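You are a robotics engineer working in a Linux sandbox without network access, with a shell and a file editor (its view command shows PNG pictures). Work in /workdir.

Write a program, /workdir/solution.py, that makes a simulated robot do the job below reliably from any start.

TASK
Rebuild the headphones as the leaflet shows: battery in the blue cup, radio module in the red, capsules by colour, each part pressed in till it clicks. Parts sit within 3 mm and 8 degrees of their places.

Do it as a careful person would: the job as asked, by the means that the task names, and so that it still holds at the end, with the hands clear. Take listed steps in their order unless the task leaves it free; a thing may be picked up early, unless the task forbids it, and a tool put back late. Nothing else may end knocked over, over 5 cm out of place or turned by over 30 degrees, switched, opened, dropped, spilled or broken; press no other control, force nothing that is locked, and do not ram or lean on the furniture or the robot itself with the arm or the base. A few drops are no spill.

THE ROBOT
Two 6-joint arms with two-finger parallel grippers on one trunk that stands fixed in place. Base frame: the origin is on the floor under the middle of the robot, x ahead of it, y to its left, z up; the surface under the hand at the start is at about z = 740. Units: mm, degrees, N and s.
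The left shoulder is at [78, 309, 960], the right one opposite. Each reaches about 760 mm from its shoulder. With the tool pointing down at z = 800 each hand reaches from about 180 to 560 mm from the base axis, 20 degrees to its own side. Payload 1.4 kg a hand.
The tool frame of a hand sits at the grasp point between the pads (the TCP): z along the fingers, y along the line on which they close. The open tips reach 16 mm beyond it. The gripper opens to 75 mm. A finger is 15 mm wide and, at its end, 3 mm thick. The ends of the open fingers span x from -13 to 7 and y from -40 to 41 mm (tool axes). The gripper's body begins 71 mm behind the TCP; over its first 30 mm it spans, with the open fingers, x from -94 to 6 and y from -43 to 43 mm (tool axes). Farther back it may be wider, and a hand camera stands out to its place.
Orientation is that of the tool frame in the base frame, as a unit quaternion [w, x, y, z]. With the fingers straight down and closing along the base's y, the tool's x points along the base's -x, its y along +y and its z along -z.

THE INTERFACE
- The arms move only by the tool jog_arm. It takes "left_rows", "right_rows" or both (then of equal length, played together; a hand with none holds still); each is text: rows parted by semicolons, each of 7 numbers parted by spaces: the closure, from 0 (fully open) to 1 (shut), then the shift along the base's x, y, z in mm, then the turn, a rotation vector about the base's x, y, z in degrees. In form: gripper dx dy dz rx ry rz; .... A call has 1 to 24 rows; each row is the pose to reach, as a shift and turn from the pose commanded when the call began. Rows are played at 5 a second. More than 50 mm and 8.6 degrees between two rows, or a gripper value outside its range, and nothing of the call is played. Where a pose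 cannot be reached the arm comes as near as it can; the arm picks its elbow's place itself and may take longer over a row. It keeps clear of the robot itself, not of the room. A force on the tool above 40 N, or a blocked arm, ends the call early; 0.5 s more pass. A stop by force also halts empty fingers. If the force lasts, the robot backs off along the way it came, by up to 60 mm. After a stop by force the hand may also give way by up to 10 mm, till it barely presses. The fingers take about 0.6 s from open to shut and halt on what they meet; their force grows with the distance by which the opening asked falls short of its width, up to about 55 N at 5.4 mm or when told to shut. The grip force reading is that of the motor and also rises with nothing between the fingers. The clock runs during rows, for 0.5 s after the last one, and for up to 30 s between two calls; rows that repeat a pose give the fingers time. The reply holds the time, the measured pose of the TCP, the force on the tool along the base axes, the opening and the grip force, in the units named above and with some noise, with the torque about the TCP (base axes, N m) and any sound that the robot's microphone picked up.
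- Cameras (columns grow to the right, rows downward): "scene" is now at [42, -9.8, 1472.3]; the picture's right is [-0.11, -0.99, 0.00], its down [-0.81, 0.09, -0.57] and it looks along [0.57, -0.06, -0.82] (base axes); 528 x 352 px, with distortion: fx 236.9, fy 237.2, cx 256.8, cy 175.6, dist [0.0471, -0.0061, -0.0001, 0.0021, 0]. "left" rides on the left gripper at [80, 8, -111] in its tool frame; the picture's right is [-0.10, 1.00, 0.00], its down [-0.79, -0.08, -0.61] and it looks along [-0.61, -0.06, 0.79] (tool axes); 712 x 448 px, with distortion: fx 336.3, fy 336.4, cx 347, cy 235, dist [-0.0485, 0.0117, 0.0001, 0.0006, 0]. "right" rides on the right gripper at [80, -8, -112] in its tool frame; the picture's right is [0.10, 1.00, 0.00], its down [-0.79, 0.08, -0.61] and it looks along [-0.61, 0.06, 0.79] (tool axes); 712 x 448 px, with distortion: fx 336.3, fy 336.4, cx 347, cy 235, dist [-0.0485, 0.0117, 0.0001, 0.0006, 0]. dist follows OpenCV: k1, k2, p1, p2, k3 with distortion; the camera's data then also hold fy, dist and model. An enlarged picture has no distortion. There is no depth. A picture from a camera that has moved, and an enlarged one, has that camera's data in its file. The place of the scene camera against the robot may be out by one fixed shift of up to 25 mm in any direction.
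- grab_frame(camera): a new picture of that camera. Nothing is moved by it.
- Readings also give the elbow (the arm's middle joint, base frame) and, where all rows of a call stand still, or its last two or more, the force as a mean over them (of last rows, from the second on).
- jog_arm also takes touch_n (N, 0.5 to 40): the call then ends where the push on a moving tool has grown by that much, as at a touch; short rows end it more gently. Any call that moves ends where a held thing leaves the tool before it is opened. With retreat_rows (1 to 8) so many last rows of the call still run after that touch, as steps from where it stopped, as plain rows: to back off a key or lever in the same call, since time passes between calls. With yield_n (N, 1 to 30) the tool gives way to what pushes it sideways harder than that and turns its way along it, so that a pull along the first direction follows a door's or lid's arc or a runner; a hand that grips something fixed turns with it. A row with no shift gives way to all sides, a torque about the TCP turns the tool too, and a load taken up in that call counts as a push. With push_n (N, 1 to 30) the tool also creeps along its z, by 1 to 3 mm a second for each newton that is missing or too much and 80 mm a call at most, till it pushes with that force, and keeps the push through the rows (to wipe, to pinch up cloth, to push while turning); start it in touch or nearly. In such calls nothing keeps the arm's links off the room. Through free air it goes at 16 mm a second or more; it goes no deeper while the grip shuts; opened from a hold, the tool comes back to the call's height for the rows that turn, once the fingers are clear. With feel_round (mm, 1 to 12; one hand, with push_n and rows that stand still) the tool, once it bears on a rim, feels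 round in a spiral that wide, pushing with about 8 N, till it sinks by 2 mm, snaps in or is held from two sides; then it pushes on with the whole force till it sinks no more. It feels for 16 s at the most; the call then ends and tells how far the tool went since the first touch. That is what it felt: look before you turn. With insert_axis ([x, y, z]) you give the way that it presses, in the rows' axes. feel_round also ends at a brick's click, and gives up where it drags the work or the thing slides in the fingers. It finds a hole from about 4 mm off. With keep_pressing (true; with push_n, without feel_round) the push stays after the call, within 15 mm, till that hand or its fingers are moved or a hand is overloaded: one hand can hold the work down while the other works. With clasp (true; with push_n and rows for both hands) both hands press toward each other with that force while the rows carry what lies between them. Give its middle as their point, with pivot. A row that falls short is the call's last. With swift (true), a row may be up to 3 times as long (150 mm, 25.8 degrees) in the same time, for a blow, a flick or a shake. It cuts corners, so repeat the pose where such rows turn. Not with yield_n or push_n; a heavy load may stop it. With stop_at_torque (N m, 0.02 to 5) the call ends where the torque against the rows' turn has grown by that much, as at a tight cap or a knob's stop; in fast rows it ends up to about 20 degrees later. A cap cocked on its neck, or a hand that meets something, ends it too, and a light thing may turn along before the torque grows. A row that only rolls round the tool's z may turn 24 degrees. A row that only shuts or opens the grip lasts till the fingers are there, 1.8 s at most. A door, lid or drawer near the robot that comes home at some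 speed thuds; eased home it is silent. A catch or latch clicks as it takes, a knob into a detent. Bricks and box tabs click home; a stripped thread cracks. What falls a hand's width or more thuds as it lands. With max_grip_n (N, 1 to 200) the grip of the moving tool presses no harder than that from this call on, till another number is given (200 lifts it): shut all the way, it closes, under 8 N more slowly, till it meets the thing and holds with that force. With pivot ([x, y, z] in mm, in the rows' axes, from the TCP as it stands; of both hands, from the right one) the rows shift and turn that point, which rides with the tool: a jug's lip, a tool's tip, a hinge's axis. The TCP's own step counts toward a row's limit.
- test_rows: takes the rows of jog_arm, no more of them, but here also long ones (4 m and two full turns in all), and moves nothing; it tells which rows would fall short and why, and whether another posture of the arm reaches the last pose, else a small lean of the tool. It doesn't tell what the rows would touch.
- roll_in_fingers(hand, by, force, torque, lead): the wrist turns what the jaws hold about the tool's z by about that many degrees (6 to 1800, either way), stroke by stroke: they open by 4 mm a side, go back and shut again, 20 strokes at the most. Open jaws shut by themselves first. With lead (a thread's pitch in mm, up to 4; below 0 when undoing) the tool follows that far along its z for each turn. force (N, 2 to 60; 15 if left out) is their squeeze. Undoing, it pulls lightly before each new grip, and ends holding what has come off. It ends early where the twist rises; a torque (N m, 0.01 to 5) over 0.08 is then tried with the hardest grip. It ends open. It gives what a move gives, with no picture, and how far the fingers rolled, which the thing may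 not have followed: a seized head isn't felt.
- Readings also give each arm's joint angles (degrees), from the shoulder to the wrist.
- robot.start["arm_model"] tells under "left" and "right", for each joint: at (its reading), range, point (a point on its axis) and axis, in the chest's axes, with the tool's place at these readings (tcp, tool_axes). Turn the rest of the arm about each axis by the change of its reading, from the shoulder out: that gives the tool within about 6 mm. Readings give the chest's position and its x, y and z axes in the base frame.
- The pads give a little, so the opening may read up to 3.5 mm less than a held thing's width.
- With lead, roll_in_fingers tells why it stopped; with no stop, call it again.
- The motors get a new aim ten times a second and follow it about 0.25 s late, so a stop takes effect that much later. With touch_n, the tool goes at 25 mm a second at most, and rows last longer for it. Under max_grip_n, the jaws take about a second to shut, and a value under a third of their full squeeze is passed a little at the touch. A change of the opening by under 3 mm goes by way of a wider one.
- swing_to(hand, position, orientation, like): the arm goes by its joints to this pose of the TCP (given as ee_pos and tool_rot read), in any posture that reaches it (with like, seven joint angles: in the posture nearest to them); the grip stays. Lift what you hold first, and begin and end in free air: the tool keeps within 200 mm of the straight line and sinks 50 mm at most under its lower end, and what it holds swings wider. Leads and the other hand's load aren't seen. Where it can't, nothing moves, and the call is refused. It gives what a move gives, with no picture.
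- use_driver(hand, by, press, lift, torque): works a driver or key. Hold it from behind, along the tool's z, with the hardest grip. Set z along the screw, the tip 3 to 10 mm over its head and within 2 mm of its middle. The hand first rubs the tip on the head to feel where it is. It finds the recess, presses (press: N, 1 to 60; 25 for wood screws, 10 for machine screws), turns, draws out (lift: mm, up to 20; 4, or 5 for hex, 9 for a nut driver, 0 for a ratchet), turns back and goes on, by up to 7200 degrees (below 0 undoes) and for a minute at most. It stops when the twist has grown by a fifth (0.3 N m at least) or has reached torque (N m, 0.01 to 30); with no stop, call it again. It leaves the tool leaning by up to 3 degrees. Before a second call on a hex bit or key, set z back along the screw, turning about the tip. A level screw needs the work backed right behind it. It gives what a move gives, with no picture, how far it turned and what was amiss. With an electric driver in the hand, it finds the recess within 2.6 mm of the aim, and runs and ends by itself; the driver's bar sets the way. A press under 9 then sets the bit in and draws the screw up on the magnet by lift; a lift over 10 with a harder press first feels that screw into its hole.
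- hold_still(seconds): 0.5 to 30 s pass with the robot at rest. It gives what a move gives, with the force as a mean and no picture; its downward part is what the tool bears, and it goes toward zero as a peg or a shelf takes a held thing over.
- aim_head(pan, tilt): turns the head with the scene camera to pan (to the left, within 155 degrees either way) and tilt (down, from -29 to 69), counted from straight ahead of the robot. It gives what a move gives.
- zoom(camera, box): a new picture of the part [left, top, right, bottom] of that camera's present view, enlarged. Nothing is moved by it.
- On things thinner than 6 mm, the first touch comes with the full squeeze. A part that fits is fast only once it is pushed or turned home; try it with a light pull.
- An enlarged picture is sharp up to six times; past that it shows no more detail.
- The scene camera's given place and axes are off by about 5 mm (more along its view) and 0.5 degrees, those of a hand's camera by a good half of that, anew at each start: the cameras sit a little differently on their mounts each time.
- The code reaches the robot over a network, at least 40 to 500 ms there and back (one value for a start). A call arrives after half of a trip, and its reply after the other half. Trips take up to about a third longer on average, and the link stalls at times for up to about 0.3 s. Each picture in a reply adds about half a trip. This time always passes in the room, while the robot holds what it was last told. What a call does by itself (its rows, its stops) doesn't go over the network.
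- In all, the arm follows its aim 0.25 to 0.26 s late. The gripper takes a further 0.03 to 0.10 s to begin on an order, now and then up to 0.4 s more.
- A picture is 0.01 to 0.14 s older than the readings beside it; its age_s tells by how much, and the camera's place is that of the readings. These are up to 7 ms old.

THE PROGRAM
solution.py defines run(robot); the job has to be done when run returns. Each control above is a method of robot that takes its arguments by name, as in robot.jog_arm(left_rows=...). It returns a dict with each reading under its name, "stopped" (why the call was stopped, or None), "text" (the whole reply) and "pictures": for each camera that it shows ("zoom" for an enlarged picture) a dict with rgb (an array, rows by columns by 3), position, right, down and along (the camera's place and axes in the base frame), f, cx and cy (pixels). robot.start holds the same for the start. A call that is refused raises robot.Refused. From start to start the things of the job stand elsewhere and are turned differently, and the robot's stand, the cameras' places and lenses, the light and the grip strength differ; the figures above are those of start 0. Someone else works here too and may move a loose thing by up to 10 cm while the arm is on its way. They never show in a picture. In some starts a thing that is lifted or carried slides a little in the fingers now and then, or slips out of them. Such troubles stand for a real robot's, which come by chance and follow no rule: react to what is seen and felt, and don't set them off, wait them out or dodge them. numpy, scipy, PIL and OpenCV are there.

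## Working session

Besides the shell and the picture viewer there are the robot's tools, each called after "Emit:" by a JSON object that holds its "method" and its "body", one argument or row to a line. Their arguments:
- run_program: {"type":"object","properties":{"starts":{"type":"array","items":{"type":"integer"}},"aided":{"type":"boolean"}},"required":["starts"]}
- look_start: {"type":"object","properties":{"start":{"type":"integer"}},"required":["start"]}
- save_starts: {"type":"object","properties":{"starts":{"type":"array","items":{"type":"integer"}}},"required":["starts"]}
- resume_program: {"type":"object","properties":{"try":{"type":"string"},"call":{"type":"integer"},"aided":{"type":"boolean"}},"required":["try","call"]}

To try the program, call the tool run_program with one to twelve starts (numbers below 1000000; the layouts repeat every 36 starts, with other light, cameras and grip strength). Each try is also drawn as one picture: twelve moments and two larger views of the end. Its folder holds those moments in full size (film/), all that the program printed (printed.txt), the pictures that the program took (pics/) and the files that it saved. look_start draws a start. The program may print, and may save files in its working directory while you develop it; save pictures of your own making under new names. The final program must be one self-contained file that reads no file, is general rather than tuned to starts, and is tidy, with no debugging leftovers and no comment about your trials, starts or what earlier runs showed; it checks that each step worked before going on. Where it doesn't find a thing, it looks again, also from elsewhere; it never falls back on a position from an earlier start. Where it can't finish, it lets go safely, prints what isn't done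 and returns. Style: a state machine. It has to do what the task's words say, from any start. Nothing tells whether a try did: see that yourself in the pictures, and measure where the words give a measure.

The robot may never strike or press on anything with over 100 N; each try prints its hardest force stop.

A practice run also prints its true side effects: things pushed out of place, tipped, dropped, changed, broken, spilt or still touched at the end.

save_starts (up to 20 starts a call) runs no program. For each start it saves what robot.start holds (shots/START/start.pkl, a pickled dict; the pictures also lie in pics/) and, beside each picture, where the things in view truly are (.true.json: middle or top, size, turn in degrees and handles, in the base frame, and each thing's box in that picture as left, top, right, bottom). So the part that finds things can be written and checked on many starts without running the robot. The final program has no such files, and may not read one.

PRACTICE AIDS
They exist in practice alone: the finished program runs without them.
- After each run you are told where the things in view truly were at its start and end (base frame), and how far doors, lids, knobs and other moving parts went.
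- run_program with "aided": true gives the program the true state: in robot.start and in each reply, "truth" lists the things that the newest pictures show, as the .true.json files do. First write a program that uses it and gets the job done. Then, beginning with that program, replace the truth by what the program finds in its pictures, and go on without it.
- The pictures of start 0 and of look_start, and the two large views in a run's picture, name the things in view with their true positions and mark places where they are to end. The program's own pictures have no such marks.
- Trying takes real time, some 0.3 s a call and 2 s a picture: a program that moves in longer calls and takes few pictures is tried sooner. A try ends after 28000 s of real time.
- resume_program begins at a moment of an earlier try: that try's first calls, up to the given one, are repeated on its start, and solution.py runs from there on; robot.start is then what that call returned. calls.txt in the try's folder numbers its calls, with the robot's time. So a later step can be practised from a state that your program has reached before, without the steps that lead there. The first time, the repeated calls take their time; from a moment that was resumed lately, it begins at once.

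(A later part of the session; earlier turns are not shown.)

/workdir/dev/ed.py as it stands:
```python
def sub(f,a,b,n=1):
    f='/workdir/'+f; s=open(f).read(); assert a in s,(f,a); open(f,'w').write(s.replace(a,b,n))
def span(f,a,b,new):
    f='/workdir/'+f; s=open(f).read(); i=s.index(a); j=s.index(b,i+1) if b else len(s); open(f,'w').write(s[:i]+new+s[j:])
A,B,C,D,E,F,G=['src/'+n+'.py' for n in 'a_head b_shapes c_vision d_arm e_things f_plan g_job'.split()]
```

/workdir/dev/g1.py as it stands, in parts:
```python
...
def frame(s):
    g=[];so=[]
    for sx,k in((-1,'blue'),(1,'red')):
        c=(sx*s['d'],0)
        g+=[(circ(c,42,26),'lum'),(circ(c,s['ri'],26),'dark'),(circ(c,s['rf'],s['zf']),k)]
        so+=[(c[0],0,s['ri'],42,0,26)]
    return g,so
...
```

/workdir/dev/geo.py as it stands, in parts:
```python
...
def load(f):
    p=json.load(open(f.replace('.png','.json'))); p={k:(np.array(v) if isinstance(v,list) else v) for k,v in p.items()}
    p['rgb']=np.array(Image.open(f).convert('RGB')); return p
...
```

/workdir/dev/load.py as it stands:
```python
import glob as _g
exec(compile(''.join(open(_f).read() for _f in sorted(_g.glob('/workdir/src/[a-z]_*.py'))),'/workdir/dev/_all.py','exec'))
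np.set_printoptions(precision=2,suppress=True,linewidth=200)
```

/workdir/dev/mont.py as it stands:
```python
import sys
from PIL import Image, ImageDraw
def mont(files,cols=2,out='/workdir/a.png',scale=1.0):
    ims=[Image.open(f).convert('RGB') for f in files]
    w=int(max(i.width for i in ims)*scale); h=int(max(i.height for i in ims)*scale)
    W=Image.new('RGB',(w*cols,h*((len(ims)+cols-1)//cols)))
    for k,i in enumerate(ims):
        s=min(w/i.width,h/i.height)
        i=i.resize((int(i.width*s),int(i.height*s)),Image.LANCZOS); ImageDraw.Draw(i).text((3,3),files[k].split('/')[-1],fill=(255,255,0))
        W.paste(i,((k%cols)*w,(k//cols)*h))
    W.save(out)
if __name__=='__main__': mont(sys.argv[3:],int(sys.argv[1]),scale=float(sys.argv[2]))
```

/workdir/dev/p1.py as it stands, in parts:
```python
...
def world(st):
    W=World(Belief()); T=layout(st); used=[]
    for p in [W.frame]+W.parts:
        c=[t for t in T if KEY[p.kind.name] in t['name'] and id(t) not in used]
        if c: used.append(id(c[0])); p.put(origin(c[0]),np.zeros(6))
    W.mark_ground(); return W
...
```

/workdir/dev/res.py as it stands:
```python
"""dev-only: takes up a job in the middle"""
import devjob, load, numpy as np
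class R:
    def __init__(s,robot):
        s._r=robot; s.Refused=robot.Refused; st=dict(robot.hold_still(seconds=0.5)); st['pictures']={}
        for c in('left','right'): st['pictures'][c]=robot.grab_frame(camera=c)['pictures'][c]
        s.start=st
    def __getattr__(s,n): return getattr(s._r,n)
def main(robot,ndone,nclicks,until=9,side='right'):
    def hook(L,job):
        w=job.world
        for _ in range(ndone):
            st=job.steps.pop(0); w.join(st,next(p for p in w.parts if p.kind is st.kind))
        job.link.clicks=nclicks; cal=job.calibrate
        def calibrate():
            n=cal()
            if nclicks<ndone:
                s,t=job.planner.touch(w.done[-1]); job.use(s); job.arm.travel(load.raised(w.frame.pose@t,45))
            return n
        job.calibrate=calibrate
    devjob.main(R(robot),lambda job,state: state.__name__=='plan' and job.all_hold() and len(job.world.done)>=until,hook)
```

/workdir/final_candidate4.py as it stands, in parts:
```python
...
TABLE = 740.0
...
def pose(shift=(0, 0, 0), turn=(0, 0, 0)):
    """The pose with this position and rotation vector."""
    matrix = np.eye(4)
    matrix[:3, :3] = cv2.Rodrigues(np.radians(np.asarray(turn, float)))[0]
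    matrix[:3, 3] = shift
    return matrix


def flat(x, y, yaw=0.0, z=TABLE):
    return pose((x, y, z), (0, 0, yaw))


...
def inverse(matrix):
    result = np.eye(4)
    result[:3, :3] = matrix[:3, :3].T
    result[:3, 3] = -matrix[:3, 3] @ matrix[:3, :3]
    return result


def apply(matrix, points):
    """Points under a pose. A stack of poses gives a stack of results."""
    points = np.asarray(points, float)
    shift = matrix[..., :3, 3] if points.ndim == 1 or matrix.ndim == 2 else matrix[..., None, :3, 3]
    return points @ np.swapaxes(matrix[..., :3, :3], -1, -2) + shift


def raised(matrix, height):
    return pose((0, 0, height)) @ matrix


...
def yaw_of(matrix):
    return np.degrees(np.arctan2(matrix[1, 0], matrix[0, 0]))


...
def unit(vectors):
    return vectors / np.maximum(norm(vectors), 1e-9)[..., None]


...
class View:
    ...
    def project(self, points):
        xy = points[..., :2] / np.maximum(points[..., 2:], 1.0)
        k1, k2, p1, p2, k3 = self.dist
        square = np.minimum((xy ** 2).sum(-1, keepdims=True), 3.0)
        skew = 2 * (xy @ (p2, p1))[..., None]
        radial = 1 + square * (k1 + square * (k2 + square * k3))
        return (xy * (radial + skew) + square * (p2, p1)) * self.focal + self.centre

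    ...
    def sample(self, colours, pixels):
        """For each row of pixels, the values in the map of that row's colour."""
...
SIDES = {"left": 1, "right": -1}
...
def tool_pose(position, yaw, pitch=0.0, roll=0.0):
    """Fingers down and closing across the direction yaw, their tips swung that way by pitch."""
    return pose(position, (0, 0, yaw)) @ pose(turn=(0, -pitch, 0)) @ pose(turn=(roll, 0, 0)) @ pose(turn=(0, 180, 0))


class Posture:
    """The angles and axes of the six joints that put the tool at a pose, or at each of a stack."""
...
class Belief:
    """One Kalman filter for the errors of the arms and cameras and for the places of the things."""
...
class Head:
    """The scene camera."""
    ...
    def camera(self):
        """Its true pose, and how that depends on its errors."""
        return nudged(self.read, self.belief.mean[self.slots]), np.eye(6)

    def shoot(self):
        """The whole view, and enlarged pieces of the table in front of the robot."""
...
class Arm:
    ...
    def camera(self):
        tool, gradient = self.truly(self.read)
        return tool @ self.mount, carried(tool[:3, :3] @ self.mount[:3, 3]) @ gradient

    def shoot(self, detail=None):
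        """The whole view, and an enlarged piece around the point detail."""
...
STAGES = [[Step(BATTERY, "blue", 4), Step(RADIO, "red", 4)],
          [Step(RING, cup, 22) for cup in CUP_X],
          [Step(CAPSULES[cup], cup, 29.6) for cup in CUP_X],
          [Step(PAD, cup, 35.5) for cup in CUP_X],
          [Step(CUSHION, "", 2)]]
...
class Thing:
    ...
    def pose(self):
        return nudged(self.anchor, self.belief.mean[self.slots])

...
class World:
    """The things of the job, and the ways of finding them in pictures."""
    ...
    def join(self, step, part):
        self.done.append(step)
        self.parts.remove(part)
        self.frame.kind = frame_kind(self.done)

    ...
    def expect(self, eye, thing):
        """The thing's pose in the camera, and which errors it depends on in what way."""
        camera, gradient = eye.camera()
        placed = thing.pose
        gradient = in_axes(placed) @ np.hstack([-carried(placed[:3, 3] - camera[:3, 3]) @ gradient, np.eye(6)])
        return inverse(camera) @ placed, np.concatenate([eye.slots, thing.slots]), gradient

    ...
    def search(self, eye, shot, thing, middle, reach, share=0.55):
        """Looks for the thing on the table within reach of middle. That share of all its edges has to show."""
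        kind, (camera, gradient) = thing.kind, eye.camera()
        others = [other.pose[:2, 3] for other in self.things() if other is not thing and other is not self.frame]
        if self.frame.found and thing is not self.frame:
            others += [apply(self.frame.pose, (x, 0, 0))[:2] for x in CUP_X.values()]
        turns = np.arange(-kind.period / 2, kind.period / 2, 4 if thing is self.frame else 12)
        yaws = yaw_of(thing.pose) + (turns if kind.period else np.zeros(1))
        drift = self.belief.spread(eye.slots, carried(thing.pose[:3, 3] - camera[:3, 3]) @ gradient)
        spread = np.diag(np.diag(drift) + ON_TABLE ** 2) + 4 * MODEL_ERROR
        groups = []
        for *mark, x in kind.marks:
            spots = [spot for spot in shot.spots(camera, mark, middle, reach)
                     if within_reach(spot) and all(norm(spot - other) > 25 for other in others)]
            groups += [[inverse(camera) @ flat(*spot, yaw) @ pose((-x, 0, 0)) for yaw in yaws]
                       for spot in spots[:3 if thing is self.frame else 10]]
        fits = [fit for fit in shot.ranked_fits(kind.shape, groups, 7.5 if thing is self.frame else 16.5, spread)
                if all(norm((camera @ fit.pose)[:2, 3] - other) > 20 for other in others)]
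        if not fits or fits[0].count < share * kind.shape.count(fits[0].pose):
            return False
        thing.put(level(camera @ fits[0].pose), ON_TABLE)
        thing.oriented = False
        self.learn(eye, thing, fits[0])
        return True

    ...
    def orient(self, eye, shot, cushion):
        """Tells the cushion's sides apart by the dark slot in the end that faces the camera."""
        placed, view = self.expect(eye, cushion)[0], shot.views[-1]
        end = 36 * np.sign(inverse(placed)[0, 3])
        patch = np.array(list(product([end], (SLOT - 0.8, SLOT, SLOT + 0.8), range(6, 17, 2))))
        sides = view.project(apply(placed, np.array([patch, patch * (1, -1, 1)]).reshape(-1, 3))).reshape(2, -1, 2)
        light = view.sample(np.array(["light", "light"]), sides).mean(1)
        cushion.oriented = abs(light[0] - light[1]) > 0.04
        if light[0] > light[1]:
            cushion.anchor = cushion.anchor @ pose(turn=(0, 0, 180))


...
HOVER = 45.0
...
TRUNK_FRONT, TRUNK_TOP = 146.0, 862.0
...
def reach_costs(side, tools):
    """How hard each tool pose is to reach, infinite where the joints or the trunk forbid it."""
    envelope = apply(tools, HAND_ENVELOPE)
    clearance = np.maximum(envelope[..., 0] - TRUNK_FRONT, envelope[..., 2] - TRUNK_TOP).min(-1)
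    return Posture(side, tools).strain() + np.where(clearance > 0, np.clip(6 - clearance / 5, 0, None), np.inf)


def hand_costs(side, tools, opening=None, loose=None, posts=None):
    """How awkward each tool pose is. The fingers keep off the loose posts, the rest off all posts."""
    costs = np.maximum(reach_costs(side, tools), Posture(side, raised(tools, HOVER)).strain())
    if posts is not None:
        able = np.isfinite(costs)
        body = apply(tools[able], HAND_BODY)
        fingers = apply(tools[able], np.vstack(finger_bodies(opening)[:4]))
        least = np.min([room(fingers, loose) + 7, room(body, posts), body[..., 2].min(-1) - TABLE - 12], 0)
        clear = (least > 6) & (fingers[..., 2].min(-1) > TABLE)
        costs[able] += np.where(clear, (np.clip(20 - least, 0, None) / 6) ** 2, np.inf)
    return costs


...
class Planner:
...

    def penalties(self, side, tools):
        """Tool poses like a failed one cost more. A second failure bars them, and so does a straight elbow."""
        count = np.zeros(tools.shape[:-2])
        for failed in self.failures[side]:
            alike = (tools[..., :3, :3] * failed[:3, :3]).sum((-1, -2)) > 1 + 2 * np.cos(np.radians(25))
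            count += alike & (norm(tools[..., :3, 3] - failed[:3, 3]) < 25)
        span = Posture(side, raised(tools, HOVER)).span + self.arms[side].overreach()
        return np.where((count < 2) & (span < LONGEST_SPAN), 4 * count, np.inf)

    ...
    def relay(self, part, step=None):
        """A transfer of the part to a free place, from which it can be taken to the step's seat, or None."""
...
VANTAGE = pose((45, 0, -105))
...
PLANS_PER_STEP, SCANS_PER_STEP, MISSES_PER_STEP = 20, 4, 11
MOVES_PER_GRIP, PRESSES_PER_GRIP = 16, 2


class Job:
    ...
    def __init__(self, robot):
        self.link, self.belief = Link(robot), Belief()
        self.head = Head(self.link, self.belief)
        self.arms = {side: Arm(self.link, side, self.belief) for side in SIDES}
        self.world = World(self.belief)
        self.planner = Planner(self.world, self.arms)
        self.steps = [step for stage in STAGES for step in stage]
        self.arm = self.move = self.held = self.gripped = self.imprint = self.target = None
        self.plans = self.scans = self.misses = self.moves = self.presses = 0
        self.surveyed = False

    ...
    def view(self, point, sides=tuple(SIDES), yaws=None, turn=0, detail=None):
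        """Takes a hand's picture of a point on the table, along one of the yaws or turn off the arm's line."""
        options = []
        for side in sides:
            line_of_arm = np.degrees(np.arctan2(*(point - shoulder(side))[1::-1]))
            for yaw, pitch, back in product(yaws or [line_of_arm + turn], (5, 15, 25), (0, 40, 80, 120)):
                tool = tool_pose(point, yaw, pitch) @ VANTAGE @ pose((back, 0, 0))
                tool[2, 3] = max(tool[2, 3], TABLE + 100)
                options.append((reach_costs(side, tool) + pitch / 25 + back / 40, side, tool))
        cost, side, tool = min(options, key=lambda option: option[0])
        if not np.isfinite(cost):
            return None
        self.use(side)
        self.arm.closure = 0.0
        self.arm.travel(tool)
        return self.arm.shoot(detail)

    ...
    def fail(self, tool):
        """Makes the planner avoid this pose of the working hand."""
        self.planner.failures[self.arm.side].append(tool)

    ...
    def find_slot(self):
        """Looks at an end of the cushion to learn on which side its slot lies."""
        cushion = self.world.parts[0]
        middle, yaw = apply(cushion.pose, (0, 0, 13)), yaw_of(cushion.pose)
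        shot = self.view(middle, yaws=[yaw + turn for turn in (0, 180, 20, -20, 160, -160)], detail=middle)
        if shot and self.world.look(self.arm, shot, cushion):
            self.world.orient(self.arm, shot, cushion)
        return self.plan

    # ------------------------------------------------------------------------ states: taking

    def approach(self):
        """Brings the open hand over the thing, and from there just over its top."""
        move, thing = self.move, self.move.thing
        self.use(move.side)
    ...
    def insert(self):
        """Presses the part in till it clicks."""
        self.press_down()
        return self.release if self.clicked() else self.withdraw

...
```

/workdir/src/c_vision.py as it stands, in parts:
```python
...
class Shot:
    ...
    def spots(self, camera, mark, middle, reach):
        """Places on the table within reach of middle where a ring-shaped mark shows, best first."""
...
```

```bash
cd /workdir && cat > /tmp/ed1.py <<'E'
import sys; sys.path.insert(0,'/workdir/dev')
from ed import *
sub(F,'''def hand_costs(side, tools''','''def screening(eye, point):
    """How far the trunk's edge reaches into a camera's sight of what lies round a point on the table."""
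    foot = point + 40 * unit((eye - point) * (1, 1, 0))
    crossing = foot[0] + (eye[0] - foot[0]) * (TRUNK_TOP - TABLE) / (eye[2] - TABLE)
    return max(TRUNK_FRONT + 28 - crossing, 0)


def hand_costs(side, tools''')
sub(F,'''    def penalties(self, side, tools):
        """Tool poses like a failed one cost more. A second failure bars them, and so does a straight elbow."""
        count = np.zeros(tools.shape[:-2])
''','''    def failures_like(self, side, tools):
        """How many failures there have been at poses like each of these."""
        count = np.zeros(tools.shape[:-2])
''')
sub(F,'''        span = Posture(side, raised(tools, HOVER)).span + self''','''        return count

    def penalties(self, side, tools):
        """Tool poses like a failed one cost more. A second failure bars them, and so does a straight elbow."""
        count = self.failures_like(side, tools)
        span = Posture(side, raised(tools, HOVER)).span + self''')
sub(G,'''(5, 15, 25), (0, 40, 80, 120)):''','''(-8, 5, 15, 25), (0, 40, 80, 120)):''')
sub(G,'''                options.append((reach_costs(side, tool) + pitch / 25 + back / 40, side, tool))
''','''                doubt = (screening((tool @ self.arms[side].mount)[:3, 3], point) / 3
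                         + 4 * self.planner.failures_like(side, tool))
                options.append((reach_costs(side, tool) + max(pitch / 25, -pitch / 3) + back / 40 + doubt, side, tool))
''')
sub(G,'''        """Looks at an end of the cushion to learn on which side its slot lies."""''','''        """Looks at an end of the cushion to learn on which side its slot lies. If it won't show, moves the cushion."""''')
sub(G,'''            self.world.orient(self.arm, shot, cushion)
        return self.plan
''','''            self.world.orient(self.arm, shot, cushion)
        if cushion.oriented or not cushion.found:
            return self.plan
        self.fail(self.arm.tool)
        self.peeks += 1
        self.move = self.planner.relay(cushion) if self.peeks % PEEKS_PER_PLACE == 0 else None
        return self.approach if self.move else self.plan
''')
sub(G,'''MOVES_PER_GRIP, PRESSES_PER_GRIP = 16, 2''','''MOVES_PER_GRIP, PRESSES_PER_GRIP = 16, 2
PEEKS_PER_PLACE = 3''')
sub(G,'''self.moves = self.presses = 0
        self.surveyed''','''self.moves = self.presses = self.peeks = 0
        self.surveyed''')
sub(E,'''        light = view.sample(np.array(["light", "light"]), sides).mean(1)
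        cushion.oriented = abs(light[0] - light[1]) > 0.04
''','''        light, brown = (view.sample(np.array([colour] * 2), sides).mean(1) for colour in ("light", "brown"))
        cushion.oriented = abs(light[0] - light[1]) > 0.04 and brown[light.argmax()] > 0.1
''')
E
python3 /tmp/ed1.py && cat > /tmp/sw.py <<'E'
import sys; sys.path.insert(0,'/workdir/dev')
from load import *
mount={'left':pose((80,8,-111)),'right':pose((80,-8,-112))}
def best(point,yaws,new=True):
    o=[]
    for side in SIDES:
        for yaw,pitch,back in product(yaws,(-8,5,15,25) if new else (5,15,25),(0,40,80,120)):
            tool=tool_pose(point,yaw,pitch)@VANTAGE@pose((back,0,0)); tool[2,3]=max(tool[2,3],TABLE+100)
            s=screening((tool@mount[side])[:3,3],point)
            o.append((float(reach_costs(side,tool))+max(pitch/25,-pitch/3)+back/40+(s/3 if new else 0),side[0],yaw-yaws[0],pitch,back,round(s)))
    return sorted(o)
for x in (225,250,290,350):
  for y in (0,-80,-160,-260,-380):
    row=[]
    for yaw in (-60,-30,0,24,60,90):
        b=best(np.array([x,y,TABLE+13.]),[yaw+t for t in (0,180,20,-20,160,-160)])[0]
        row.append('%4.1f %s %4d %2d %3d s%-2d'%b)
    print(x,'%4d'%y,' | '.join(row))
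E
python3 /tmp/sw.py
```

```text
225    0  0.2 l  -20  5   0 s0  |  0.3 r  160  5   0 s0  |  1.6 l -160  5   0 s0  |  0.5 l -160  5   0 s0  |  0.2 l -160  5   0 s0  |  0.2 l -160  5   0 s0 
225  -80  0.2 l  -20  5   0 s0  |  0.6 r  160  5   0 s0  |  1.2 l -160  5   0 s0  |  0.3 l -160  5   0 s0  |  0.2 l -160  5   0 s0  |  0.2 l -160  5   0 s0 
225 -160  0.2 l  -20  5   0 s0  |  1.2 r  160  5   0 s0  |  1.0 l -160  5   0 s0  |  0.4 l -160  5   0 s0  |  0.2 l -160  5   0 s0  |  0.2 l -160  5   0 s0 
225 -260  1.1 r  160  5   0 s0  |  2.8 r  -20 -8   0 s0  |  5.9 r   20 -8   0 s10 |  2.7 r   20 -8   0 s0  |  0.8 r   20  5   0 s0  |  0.7 r    0  5   0 s0 
225 -380  0.7 r  -20  5   0 s0  |  2.7 r  -20 -8   0 s0  |  5.9 r   20 -8   0 s10 |  2.8 r   20 -8   0 s0  |  0.6 r -160  5   0 s0  |  0.6 r  180  5   0 s0 
250    0  0.2 l  -20  5   0 s0  |  0.2 l  -20  5   0 s0  |  1.8 l -160  5   0 s0  |  0.2 r   20  5   0 s0  |  0.2 l -160  5   0 s0  |  0.2 l -160  5   0 s0 
250  -80  0.2 l  -20  5   0 s0  |  0.2 l  -20  5   0 s0  |  1.4 l -160  5   0 s0  |  0.2 r   20  5   0 s0  |  0.2 l -160  5   0 s0  |  0.2 l -160  5   0 s0 
250 -160  0.2 l    0  5   0 s0  |  0.2 l  -20  5   0 s0  |  1.7 l -160  5   0 s0  |  0.3 r   20  5   0 s0  |  0.2 r   20  5   0 s0  |  0.2 l -160  5   0 s0 
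250 -260  0.5 r    0  5   0 s0  |  0.5 r  -20  5   0 s0  |  2.7 r  -20 -8   0 s0  |  0.6 r   20  5   0 s0  |  0.5 r   20  5   0 s0  |  0.5 r  -20  5   0 s0 
250 -380  0.4 r  -20  5   0 s0  |  0.5 r  -20  5   0 s0  |  2.7 r  -20 -8   0 s0  |  0.4 r   20  5   0 s0  |  0.4 r  -20  5   0 s0  |  0.4 r  180  5   0 s0 
290    0  0.2 l  -20  5   0 s0  |  0.2 l  -20  5   0 s0  |  0.2 l  -20  5   0 s0  |  0.2 l  -20  5   0 s0  |  0.2 l -160  5   0 s0  |  0.2 l -160  5   0 s0 
290  -80  0.2 l  -20  5   0 s0  |  0.2 l  -20  5   0 s0  |  0.2 l  -20  5   0 s0  |  0.2 r  -20  5   0 s0  |  0.2 l -160  5   0 s0  |  0.2 l -160  5   0 s0 
290 -160  0.3 r  160  5   0 s0  |  0.2 r   20  5   0 s0  |  0.2 r  -20  5   0 s0  |  0.2 r  -20  5   0 s0  |  0.2 r  -20  5   0 s0  |  0.2 r  -20  5   0 s0 
290 -260  0.2 r   20  5   0 s0  |  0.2 r  -20  5   0 s0  |  0.3 r  -20  5   0 s0  |  0.3 r   20  5   0 s0  |  0.2 r    0  5   0 s0  |  0.2 r  -20  5   0 s0 
290 -380  0.2 r    0  5   0 s0  |  0.2 r  -20  5   0 s0  |  0.2 r   20  5   0 s0  |  0.2 r    0  5   0 s0  |  0.2 r  -20  5   0 s0  |  0.2 r -160  5   0 s0 
350    0  0.2 l  -20  5   0 s0  |  0.2 l  -20  5   0 s0  |  0.2 l  -20  5   0 s0  |  0.2 l  -20  5   0 s0  |  0.2 l -160  5   0 s0  |  0.2 l -160  5   0 s0 
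350  -80  0.2 l  -20  5   0 s0  |  0.2 l  -20  5   0 s0  |  0.2 l  -20  5   0 s0  |  0.2 l  -20  5   0 s0  |  0.2 l -160  5   0 s0  |  0.2 l -160  5   0 s0 
350 -160  0.3 r   20  5   0 s0  |  0.2 r    0  5   0 s0  |  0.2 r  -20  5   0 s0  |  0.2 r  -20  5   0 s0  |  0.2 r  -20  5   0 s0  |  0.2 r  -20  5   0 s0 
350 -260  0.2 r   20  5   0 s0  |  0.2 r    0  5   0 s0  |  0.2 r  -20  5   0 s0  |  0.2 r  -20  5   0 s0  |  0.2 r  -20  5   0 s0  |  0.2 r  -20  5   0 s0 
350 -380  0.2 r    0  5   0 s0  |  0.2 r  -20  5   0 s0  |  0.2 r  -20  5   0 s0  |  0.2 r  -20  5   0 s0  |  0.2 r  -20  5   0 s0  |  0.2 r -160  5   0 s0 
```

```bash
cd /workdir && awk 'length>120 {print FILENAME": "FNR}' src/*.py; cat > solution.py <<'E'
import sys; sys.path.insert(0,'/workdir/dev')
import res, load, numpy as np
def run(robot):
    o=load.World.orient
    def orient(self,eye,shot,c):
        placed, view = self.expect(eye, c)[0], shot.views[-1]
        end = 36 * np.sign(load.inverse(placed)[0, 3]); S=load.SLOT
        patch = np.array(list(load.product([end], (S - 0.8, S, S + 0.8), range(6, 17, 2))))
        sides = view.project(load.apply(placed, np.array([patch, patch * (1, -1, 1)]).reshape(-1, 3))).reshape(2, -1, 2)
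        o(self,eye,shot,c)
        print('orient',[view.sample(np.array([k]*2),sides).mean(1) for k in('light','brown')],c.oriented)
    load.World.orient=orient
    res.main(robot,8,8)
E
cat dev/brief.py
```

```text
import sys,re,glob
def brief(d):
    o=[]; ins=0; txt=open(d+'/log.txt').read().split('\n'); on=False
    for l in txt:
        s=l.strip()
        m=re.match(r'STATE approach real \d+ (\w)\w+ (.*) ([\d.]+) pitch (-?\d+) (\w*)(.*)',s)
        if m: o.append('\n  %s %s%s%s'%(m[2][:9],m[1],m[4],re.sub(' +',' ',m[6]))); on=True; continue
        if not on and 'Error' not in s: continue
        m=re.match(r'STATE (\w+)',s)
        if m and m[1] not in('grasp','lift','review','carry','align','plan','inspect','release','find_slot','drag'): o.append(m[1]+':' if m[1]=='insert' else m[1].upper()); ins=0
        if s.startswith('#'):
            n=s.split()[0]; ins+=1
            if ' n18 ' in s and o[-1].startswith(('insert','o')): o.append('o')
            h=re.search(r"heard: ([^']*)",s)
            if h: o.append(h[1])
            st=re.search(r' o [\d.]+ ([a-zA-Z][^\[]*)',s)
            if st: o.append('%s STOP(%s)'%(n,st[1][:50]))
        if s.startswith('held'):
            c=[float(x) for x in re.search(r'change \[(.*?)\]',s)[1].split()]; sh=float(s.split()[3])
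            if 'False' in s or sh<.7 or abs(c[2])>1.2 or abs(c[4])>2: o.append('%s held(%s %.2f %s)'%(n,s.split()[1][0],sh,c))
        if s.startswith('search'): o.append('%s search(%s %s)'%(n,s.split()[1][:5],'T' if 'True' in s else 'F'))
        if s.startswith(('NOTE','END','File')) or 'Error' in s: o.append(s[:140])
        if s.startswith('CLICKED'):
            c=[float(x) for x in re.search(r'\[(.*?)\]',s)[1].split()]
            if max(map(abs,c[:3]))>1.3 or max(map(abs,c[3:]))>3 or not any(c): o.append('off%s'%c)
        if 'SHORT' in s: o.append(n+'SHORT')
        if 'CLICKED False' in s: o.append('NOCLICK')
    t=' '.join(o); t=re.sub(r'\n  (\S+( \S+)? [lr]-?\d+) +insert: snap(?= *(\n|FIN|END))',r' [\1]',t)
    print(d.split('/')[-1],re.sub(' +',' ',t))
for a in sys.argv[1:]:
    for d in sorted(glob.glob(f'/workdir/runs/{a}*')): brief(d)
```

Emit:
{"method": "resume_program", "body": {
  "try": "046_start220",
  "call": 342,
  "aided": true
}}

```text
start 220: the program ran to its end; ended at 638 s after 25 calls; force stops 0; side effects: none; picture: runs/047_start220/film.png
truly, at the start (base frame, mm): bare headphone frame middle [469.0, 25.0, 753.0], turned -83.0 degrees; headphone battery middle [269.0, -15.0, 746.0], turned -148.0 degrees; radio module middle [388.0, -141.0, 746.0], turned -146.0 degrees; baffle ring middle [356.0, 214.0, 748.0], turned -146.0 degrees; blue speaker capsule middle [228.0, 81.0, 748.0], turned -163.0 degrees; ear pad middle [524.0, 221.0, 753.0], turned 67.0 degrees; baffle ring middle [399.0, -237.0, 748.0], turned 11.0 degrees; red speaker capsule middle [271.0, -200.0, 748.0], turned -12.0 degrees; ear pad middle [525.0, -186.0, 753.0], turned -16.0 degrees; headband cushion middle [279.0, -117.0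, 753.0], turned 22.0 degrees; wheelhouse roof middle [395.0, -372.0, 751.0], turned -70.0 degrees; wheelhouse middle [380.0, -445.0, 755.0], turned -105.0 degrees; deckhouse middle [525.0, -415.0, 755.0], turned -28.0 degrees; model buoy middle [600.0, -490.0, 759.0], turned -90.0 degrees
truly, at the end (base frame, mm): bare headphone frame middle [422.0, 84.0, 753.0], turned -33.0 degrees; baffle ring middle [338.0, 72.0, 769.0], turned -82.0 degrees; blue speaker capsule middle [338.0, 72.0, 778.0], turned -117.0 degrees; ear pad middle [338.0, 72.0, 788.0], turned 96.0 degrees; baffle ring middle [444.0, 3.0, 769.0], turned -2.0 degrees; red speaker capsule middle [444.0, 3.0, 778.0], turned 76.0 degrees; ear pad middle [444.0, 3.0, 788.0], turned 38.0 degrees; headband cushion middle [248.0, -159.0, 753.0], turned 24.0 degrees; wheelhouse middle [380.0, -445.0, 755.0], turned -105.0 degrees; brown carton right bottom flap middle [310.0, 660.0, 744.0], turned to -0.0 degrees (shut 90.0, open 0.0); brown carton back bottom flap middle [306.0, 690.0, 751.0], turned to 0.0 degrees (shut 90.0, open 0.0); blue tape gun middle [414.0, 449.0, 769.0], turned 10.0 degrees; brown carton right wall middle [390.0, 660.0, 744.0], turned to 2.0 degrees (shut 90.0, open 0.0); wheelhouse roof middle [395.0, -372.0, 751.0], turned -70.0 degrees; brown carton back wall middle [390.0, 690.0, 751.0], turned to 178.0 degrees (shut 90.0, open 0.0); model sea base middle [422.0, -670.0, 756.0], turned -90.0 degrees
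truly, parts that move: brown carton right bottom flap turns from 90 (shut) to 0 (open) degrees: -0 at the start, -0 to -0 on the way, -0 at the end; brown carton back bottom flap turns from 90 (shut) to 0 (open) degrees: 0 at the start, 0 to 0 on the way, 0 at the end; brown carton right wall turns from 90 (shut) to 0 (open) degrees: 2 at the start, 2 to 2 on the way, 2 at the end; brown carton back wall turns from 90 (shut) to 0 (open) degrees: 178 at the start, 178 to 178 on the way, 178 at the end; brown carton back top flap turns from 90 (shut) to 0 (open) degrees: 0 at the start, 0 to 0 on the way, 0 at the end
Not done: cushion (band)
```

```bash
cd /workdir && cut -c1-200 runs/047_start220/log.txt | head -70; ls runs/047_start220 runs/047_start220/pics | head -50
```

```text
STATE set_up real 0
  #1 aim_head 0 57
  #2 t609 l n7 [0.00 -8.8 8.9 1.7 2.7 -2.6 -2.7]  [248.3, 519.0, 939.7] F [1.6, 1.4, 1.2] o 74.9  
    travel [ 0.3  0.9  1.2  0.1 -0.3  0. ]
  #3 t611 r n4 [0.00 0.0 0.0 50.8 0.0 0.0 0.0]  [198.1, -161.2, 909.5] F [0.2, -0.5, -2.3] o 74.6  
  #4 t616 r n24 [0.00 49.9 -359.3 30.5 0.6 4.0 -46.8]  [250.0, -520.7, 939.1] F [1.5, -0.4, -0.8] o 74.6  
  #5 t618 r n2 [0.00 0.0 0.0 0.0 0.0 0.0 0.0]  [250.1, -520.6, 939.0] F [-0.1, 1.1, -0.1] o 74.6  
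    travel [-1.4  0.8  1.9  0.2  0.1 -0.4]
  #6 grab_frame scene
    search frame False at [500.   0. 740.] 0.0 cpu 3.6
    search cushion True at [ 247.6 -152.8  740. ] -155.9 cpu 1.5
  #11 aim_head 20 50
  #12 grab_frame scene
    confirm cushion True share 1.00 n 72 chi 1 [-0.7  0.6 -1.1  0.  -0.  -0. ] at [ 246.3 -154.   740. ] -156.5
    search frame False at [500.   0. 740.] 0.0 cpu 3.7
  #17 aim_head -20 50
  #18 grab_frame scene
    confirm cushion True share 0.99 n 71 chi 1 [-0.1  0.3 -0.2  0.  -0.   0. ] at [ 246.5 -152.9  740. ] -156.3
    search frame False at [500.   0. 740.] 0.0 cpu 3.6
STATE give_up real 44
END real 44 cpu 13
runs/047_start220:
calls.txt
film
film.png
log.txt
ov
pics
printed.txt
recs.pkl
solution.py

runs/047_start220/pics:
388_left.json
388_left.png
389_right.json
389_right.png
396_scene.json
396_scene.png
397_zoom.json
397_zoom.png
398_zoom.json
398_zoom.png
399_zoom.json
399_zoom.png
400_zoom.json
400_zoom.png
402_scene.json
402_scene.png
403_zoom.json
403_zoom.png
404_zoom.json
404_zoom.png
405_zoom.json
405_zoom.png
406_zoom.json
406_zoom.png
408_scene.json
408_scene.png
409_zoom.json
409_zoom.png
410_zoom.json
410_zoom.png
411_zoom.json
411_zoom.png
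412_zoom.json
412_zoom.png
```

```bash
cd /workdir && sed -n 215,300p src/c_vision.py; cat > /tmp/t1.py <<'E'
import sys; sys.path.insert(0,'/workdir/dev')
from load import *
import json
from PIL import Image
P='runs/047_start220/pics/'
def pic(n):
    c=json.load(open(P+n+'.json')); c['rgb']=np.array(Image.open(P+n+'.png').convert('RGB')); return c
class Lk:
    def __init__(s,n): s.n=n; s.start={'pictures':{'scene':pic('%d_scene'%n)}}
    def picture(s,c): return pic('%d_scene'%s.n)
    def enlarged(s,*a): s.n+=1; return pic('%d_zoom'%s.n)
for n in (396,402):
    b=Belief(); h=Head(Lk(n),b); w=World(b)
    steps=[s for st in STAGES for s in st]
    for st in steps[:8]: w.join(st,next(p for p in w.parts if p.kind is st.kind))
    shot=h.shoot(); cam=h.camera()[0]
    for *mark,x in w.frame.kind.marks: print(mark,x,np.round(shot.spots(cam,mark,(500,0),430)).tolist())
    rf=shot.ranked_fits
    def r(*a):
        f=rf(*a)
        for q in f[:4]: print('   ',(cam@q.pose)[:3,3].round(),round(yaw_of(cam@q.pose)),round(q.share,2),q.count,w.frame.kind.shape.count(q.pose))
        return f
    shot.ranked_fits=r
    print(w.search(h,shot,w.frame,np.array([500.,0]),430))
    print(w.search(h,shot,w.frame,np.array([400.,50]),140))
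E
python3 /tmp/t1.py; python3 dev/mont.py 2 0.8 runs/047_start220/pics/39[789]_zoom.png runs/047_start220/pics/400_zoom.png
```

```text
        starts = [fit.pose @ step for fit in fits[:4] if 0.35 < fit.share < 0.8 for step in SIDE_STEPS]
        return sorted(fits + [self.fit(shape, start, start, spread) for start in starts], key=demerit)

    def shows(self, placed):
        """Whether the origin of a pose in the camera is in plain view."""
        point, view = placed[None, :3, 3], self.views[0]
        return point[0, 2] > 30 and view.contains(view.project(point), 20)[0] and not self.covered(point)[0]

    def spots(self, camera, mark, middle, reach):
        """Places on the table within reach of middle where a ring-shaped mark shows, best first."""
        colour, height, inner, outer, beyond = mark
        steps = np.arange(-reach - 60, reach + 60.1, 2.0)
        grid = np.stack(np.meshgrid(middle[0] + steps, middle[1] + steps, [TABLE + height]), -1)[:, :, 0]
        seen = apply(inverse(camera), grid)
        plan, shown = np.zeros(grid.shape[:2], np.float32), np.zeros(grid.shape[:2], bool)
        for view in self.views:
            pixels = view.project(seen).astype(np.float32)
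            own = view.contains(pixels, 1) & (seen[..., 2] > 30)
            plan[own] = cv2.remap(view.map(colour), pixels, None, cv2.INTER_LINEAR)[own]
            shown |= own
        if not shown.any():
            return []
        plan[~shown] = np.median(plan[shown])
        radius = 2.0 * np.hypot(*np.mgrid[-31:32, -31:32])
        zones = [(radius >= inner) & (radius <= outer), (radius > beyond) & (radius < beyond + 9)]
        if inner > 0:
            zones.append((radius < inner - 2) & (radius > inner - 11))
        means = [cv2.filter2D(plan, -1, zone.astype(np.float32) / zone.sum()) for zone in zones]
        around = cv2.filter2D(plan ** 2, -1, zones[1].astype(np.float32) / zones[1].sum()) - means[1] ** 2
        score = means[0] - np.max(means[1:], 0) - 0.5 * np.sqrt(abs(around))
        peaks = (score >= cv2.dilate(score, np.ones((9, 9)))) & (score > 0) & shown
        peaks &= norm(grid[..., :2] - middle[:2]) <= reach
        return grid[peaks][np.argsort(-score[peaks])][:, :2]


class Imprint:
    """The edges that a held part shows to the hand's camera. They stay in place unless it slides."""

    def __init__(self, shot, shape, placed):
        view = shot.views[0]
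        mask = np.zeros(view.rgb.shape[:2], np.uint8)
        edges = apply(placed, shape.seen_from(inverse(placed)[:3, 3])[0])
        for corners, value, rim in [(edges, 1, 4)] + [(cover, 0, 8) for cover in shot.covers]:
            hull = np.int32(hull_of(view.project(corners)).round())
            cv2.polylines(cv2.fillConvexPoly(mask, hull, value), [hull], True, value, rim)
        self.grain = view.grain() * mask[..., None]

    def is_in(self, shot, reach=25):
        padded = cv2.copyMakeBorder(shot.views[0].grain(), *[reach] * 4, cv2.BORDER_CONSTANT)
        match = cv2.matchTemplate(padded, self.grain, cv2.TM_CCORR) / ((self.grain ** 2).sum() + 1)
        return match[reach - 1:reach + 2, reach - 1:reach + 2].max() > max(0.4, match.max() - 0.02)


def camera_pose(picture):
    """Where the readings put the camera of this picture."""
    matrix = np.eye(4)
    axes = np.column_stack([picture[name] for name in ("right", "down", "along")])
    matrix[:3, :3] = Rotation.from_matrix(axes).as_matrix()
    matrix[:3, 3] = picture["position"]
    return matrix


def white_balance(rgb):
    """Gains that make the table, the commonest grey of a picture, a middle grey."""
    pixels = rgb[::4, ::4].reshape(-1, 3).astype(float)
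    level = pixels.mean(1)
    grey = (level > 55) & (level < 215) & (np.ptp(pixels, axis=1) < 0.35 * level)
    return 125 / np.median(pixels[grey] if grey.sum() > 100 else pixels + 1, axis=0)

['dark', 48.5, 0, 45, 53] -63.0 [[712.0, -52.0], [666.0, 154.0], [684.0, -44.0], [686.0, -100.0], [334.0, 80.0], [694.0, -152.0], [854.0, 136.0], [448.0, 8.0], [666.0, 50.0], [680.0, 52.0], [804.0, -272.0], [696.0, 56.0], [848.0, 194.0], [250.0, -148.0], [766.0, 110.0], [866.0, 74.0], [898.0, -44.0], [884.0, -98.0], [288.0, 84.0], [748.0, 132.0], [670.0, -152.0], [694.0, 6.0], [386.0, 34.0], [900.0, 6.0], [478.0, 116.0], [660.0, 210.0], [350.0, -396.0], [800.0, -148.0], [396.0, 2.0], [766.0, 36.0], [672.0, 102.0], [678.0, -204.0], [694.0, -204.0], [680.0, 74.0], [382.0, 180.0], [868.0, 16.0], [588.0, 14.0], [600.0, -86.0], [584.0, 64.0], [600.0, -156.0], [562.0, 142.0], [500.0, 408.0], [748.0, 258.0], [686.0, 30.0], [780.0, -68.0], [516.0, -338.0], [344.0, -298.0], [612.0, 246.0], [786.0, 144.0], [492.0, 10.0], [154.0, 138.0], [492.0, -204.0], [598.0, -34.0], [698.0, 268.0], [154.0, 82.0], [150.0, -240.0], [210.0, -134.0], [154.0, 68.0], [440.0, -316.0], [802.0, 38.0], [684.0, -300.0], [564.0, 114.0], [154.0, 42.0], [180.0, -140.0]]
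['dark', 48.5, 0, 45, 53] 63.0 [[712.0, -52.0], [666.0, 154.0], [684.0, -44.0], [686.0, -100.0], [334.0, 80.0], [694.0, -152.0], [854.0, 136.0], [448.0, 8.0], [666.0, 50.0], [680.0, 52.0], [804.0, -272.0], [696.0, 56.0], [848.0, 194.0], [250.0, -148.0], [766.0, 110.0], [866.0, 74.0], [898.0, -44.0], [884.0, -98.0], [288.0, 84.0], [748.0, 132.0], [670.0, -152.0], [694.0, 6.0], [386.0, 34.0], [900.0, 6.0], [478.0, 116.0], [660.0, 210.0], [350.0, -396.0], [800.0, -148.0], [396.0, 2.0], [766.0, 36.0], [672.0, 102.0], [678.0, -204.0], [694.0, -204.0], [680.0, 74.0], [382.0, 180.0], [868.0, 16.0], [588.0, 14.0], [600.0, -86.0], [584.0, 64.0], [600.0, -156.0], [562.0, 142.0], [500.0, 408.0], [748.0, 258.0], [686.0, 30.0], [780.0, -68.0], [516.0, -338.0], [344.0, -298.0], [612.0, 246.0], [786.0, 144.0], [492.0, 10.0], [154.0, 138.0], [492.0, -204.0], [598.0, -34.0], [698.0, 268.0], [154.0, 82.0], [150.0, -240.0], [210.0, -134.0], [154.0, 68.0], [440.0, -316.0], [802.0, 38.0], [684.0, -300.0], [564.0, 114.0], [154.0, 42.0], [180.0, -140.0]]
    [761. -58. 749.] 172 0.13 64 497
    [722. 154. 740.] -177 0.1 52 507
    [668.  95. 747.] -83 0.09 48 510
    [689.   9. 736.] 112 0.09 48 525
False
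    [390.  44. 746.] -33 0.73 422 582
    [390.  44. 746.] -33 0.73 422 582
    [390.  44. 746.] -33 0.72 421 582
    [390.  44. 746.] -33 0.72 421 582
True
['dark', 48.5, 0, 45, 53] -63.0 [[712.0, -52.0], [666.0, 152.0], [686.0, -44.0], [334.0, 80.0], [850.0, 130.0], [688.0, -100.0], [448.0, 8.0], [694.0, -152.0], [668.0, 50.0], [680.0, 52.0], [804.0, -276.0], [842.0, 186.0], [252.0, -146.0], [862.0, 66.0], [880.0, -104.0], [288.0, 90.0], [894.0, -52.0], [672.0, -152.0], [762.0, 106.0], [388.0, 36.0], [748.0, 130.0], [894.0, 0.0], [696.0, 6.0], [188.0, -142.0], [154.0, -22.0], [350.0, -396.0], [156.0, -36.0], [476.0, 118.0], [662.0, 210.0], [798.0, -166.0], [678.0, -204.0], [926.0, -8.0], [796.0, -152.0], [396.0, 2.0], [672.0, 102.0], [382.0, 180.0], [764.0, 34.0], [864.0, 10.0], [850.0, 246.0], [602.0, -82.0], [588.0, 28.0], [562.0, 146.0], [584.0, 54.0], [588.0, 10.0], [602.0, -156.0], [790.0, 140.0], [686.0, 30.0], [748.0, 254.0], [346.0, -296.0], [518.0, -338.0], [616.0, 248.0], [154.0, 150.0], [570.0, 92.0], [780.0, -70.0], [494.0, 10.0], [494.0, -204.0], [696.0, 264.0], [154.0, 86.0], [154.0, 100.0], [600.0, -34.0], [564.0, 108.0], [154.0, 112.0], [112.0, 92.0], [108.0, 104.0], [442.0, -314.0], [154.0, 178.0], [686.0, -298.0], [154.0, 58.0]]
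['dark', 48.5, 0, 45, 53] 63.0 [[712.0, -52.0], [666.0, 152.0], [686.0, -44.0], [334.0, 80.0], [850.0, 130.0], [688.0, -100.0], [448.0, 8.0], [694.0, -152.0], [668.0, 50.0], [680.0, 52.0], [804.0, -276.0], [842.0, 186.0], [252.0, -146.0], [862.0, 66.0], [880.0, -104.0], [288.0, 90.0], [894.0, -52.0], [672.0, -152.0], [762.0, 106.0], [388.0, 36.0], [748.0, 130.0], [894.0, 0.0], [696.0, 6.0], [188.0, -142.0], [154.0, -22.0], [350.0, -396.0], [156.0, -36.0], [476.0, 118.0], [662.0, 210.0], [798.0, -166.0], [678.0, -204.0], [926.0, -8.0], [796.0, -152.0], [396.0, 2.0], [672.0, 102.0], [382.0, 180.0], [764.0, 34.0], [864.0, 10.0], [850.0, 246.0], [602.0, -82.0], [588.0, 28.0], [562.0, 146.0], [584.0, 54.0], [588.0, 10.0], [602.0, -156.0], [790.0, 140.0], [686.0, 30.0], [748.0, 254.0], [346.0, -296.0], [518.0, -338.0], [616.0, 248.0], [154.0, 150.0], [570.0, 92.0], [780.0, -70.0], [494.0, 10.0], [494.0, -204.0], [696.0, 264.0], [154.0, 86.0], [154.0, 100.0], [600.0, -34.0], [564.0, 108.0], [154.0, 112.0], [112.0, 92.0], [108.0, 104.0], [442.0, -314.0], [154.0, 178.0], [686.0, -298.0], [154.0, 58.0]]
    [724. 146. 741.] -179 0.12 64 512
    [766. -61. 746.] 171 0.11 57 499
    [767. -19. 740.] 31 0.1 49 509
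    [725. 152. 749.] 0 0.08 41 510
False
    [390.  44. 747.] -33 0.7 409 585
    [390.  44. 747.] -33 0.7 408 585
    [390.  44. 747.] -33 0.69 403 585
    [390.  44. 747.] -33 0.69 403 585
True
```

View /workdir/a.png

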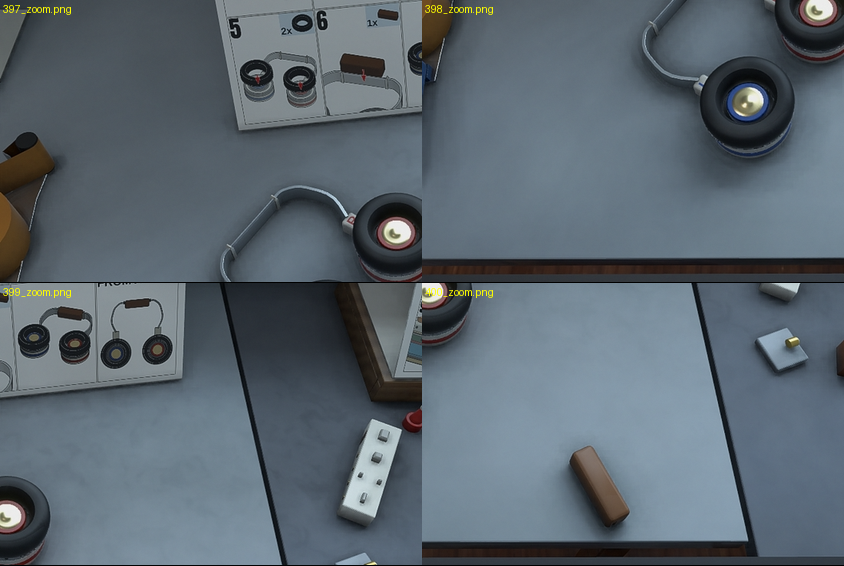

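```bash
cd /workdir && python3 - <<'E'
import sys; sys.path.insert(0,'/workdir/dev')
from ed import *
sub(E,'''            groups += [[inverse(camera) @ flat(*spot, yaw) @ pose((-x, 0, 0)) for yaw in yaws]
                       for spot in spots[:3 if thing is self.frame else 10]]''','''            groups += [[inverse(camera) @ flat(*spot, yaw) @ pose((-x, 0, 0)) for yaw in yaws] for spot in spots[:10]]''')
E
awk 'length>120 {print FILENAME": "FNR}' src/*.py; time python3 /tmp/t1.py | grep -v dark
```

```text
    [390.  44. 746.] -33 0.73 422 582
    [390.  44. 746.] -33 0.73 422 582
    [390.  44. 746.] -33 0.72 421 582
    [390.  44. 746.] -33 0.72 421 582
True
    [390.  44. 746.] -33 0.73 422 582
    [390.  44. 746.] -33 0.72 421 582
    [390.  44. 746.] -33 0.72 421 582
    [390.  44. 746.] -33 0.72 421 582
True
    [390.  44. 747.] -33 0.7 409 585
    [390.  44. 747.] -33 0.7 408 585
    [390.  44. 747.] -33 0.69 403 585
    [390.  44. 747.] -33 0.69 403 585
True
    [390.  44. 747.] -33 0.69 405 585
    [390.  44. 747.] -33 0.69 405 585
    [390.  44. 747.] -33 0.69 404 585
    [390.  44. 747.] -33 0.69 403 585
True
real	0m52.282s
user	0m52.262s
sys	0m0.219s
```

Emit:
{"method": "resume_program", "body": {
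  "try": "046_start220",
  "call": 342,
  "aided": true
}}

```text
start 220: the program ran to its end; ended at 771 s after 90 calls; force stops 0; side effects: none; picture: runs/048_start220/film.png
truly, at the start (base frame, mm): bare headphone frame middle [469.0, 25.0, 753.0], turned -83.0 degrees; headphone battery middle [269.0, -15.0, 746.0], turned -148.0 degrees; radio module middle [388.0, -141.0, 746.0], turned -146.0 degrees; baffle ring middle [356.0, 214.0, 748.0], turned -146.0 degrees; blue speaker capsule middle [228.0, 81.0, 748.0], turned -163.0 degrees; ear pad middle [524.0, 221.0, 753.0], turned 67.0 degrees; baffle ring middle [399.0, -237.0, 748.0], turned 11.0 degrees; red speaker capsule middle [271.0, -200.0, 748.0], turned -12.0 degrees; ear pad middle [525.0, -186.0, 753.0], turned -16.0 degrees; headband cushion middle [279.0, -117.0, 753.0], turned 22.0 degrees; wheelhouse roof middle [395.0, -372.0, 751.0], turned -70.0 degrees; wheelhouse middle [380.0, -445.0, 755.0], turned -105.0 degrees; deckhouse middle [525.0, -415.0, 755.0], turned -28.0 degrees; model buoy middle [600.0, -490.0, 759.0], turned -90.0 degrees
truly, at the end (base frame, mm): bare headphone frame middle [421.0, 85.0, 753.0], turned -33.0 degrees; baffle ring middle [338.0, 72.0, 769.0], turned -81.0 degrees; blue speaker capsule middle [338.0, 72.0, 778.0], turned -117.0 degrees; ear pad middle [338.0, 72.0, 788.0], turned 97.0 degrees; baffle ring middle [444.0, 3.0, 769.0], turned -2.0 degrees; red speaker capsule middle [444.0, 3.0, 778.0], turned 76.0 degrees; ear pad middle [444.0, 3.0, 788.0], turned 39.0 degrees; headband cushion middle [469.0, 159.0, 756.0], turned -33.0 degrees; wheelhouse middle [380.0, -445.0, 755.0], turned -105.0 degrees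; wheelhouse roof middle [395.0, -372.0, 751.0], turned -70.0 degrees; model sea base middle [422.0, -670.0, 756.0], turned -90.0 degrees; headphone leaflet middle [740.0, 3.0, 873.0], turned -82.0 degrees; deckhouse middle [525.0, -415.0, 755.0], turned -28.0 degrees; model buoy middle [600.0, -490.0, 759.0], turned -90.0 degrees; model hull middle [575.0, -670.0, 760.0], turned -88.0 degrees
truly, parts that move: brown carton right bottom flap turns from 90 (shut) to 0 (open) degrees: -0 at the start, -0 to -0 on the way, -0 at the end; brown carton back bottom flap turns from 90 (shut) to 0 (open) degrees: 0 at the start, 0 to 0 on the way, 0 at the end; brown carton right wall turns from 90 (shut) to 0 (open) degrees: 2 at the start, 2 to 2 on the way, 2 at the end; brown carton back wall turns from 90 (shut) to 0 (open) degrees: 178 at the start, 178 to 178 on the way, 178 at the end; brown carton back top flap turns from 90 (shut) to 0 (open) degrees: 0 at the start, 0 to 0 on the way, 0 at the end; brown carton front bottom flap turns from 90 (shut) to 0 (open) degrees: 0 at the start, 0 to 0 on the way, 0 at the end
orient [array([1.11, 0.75], dtype=float32), array([0.32, 0.38], dtype=float32)] True
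```

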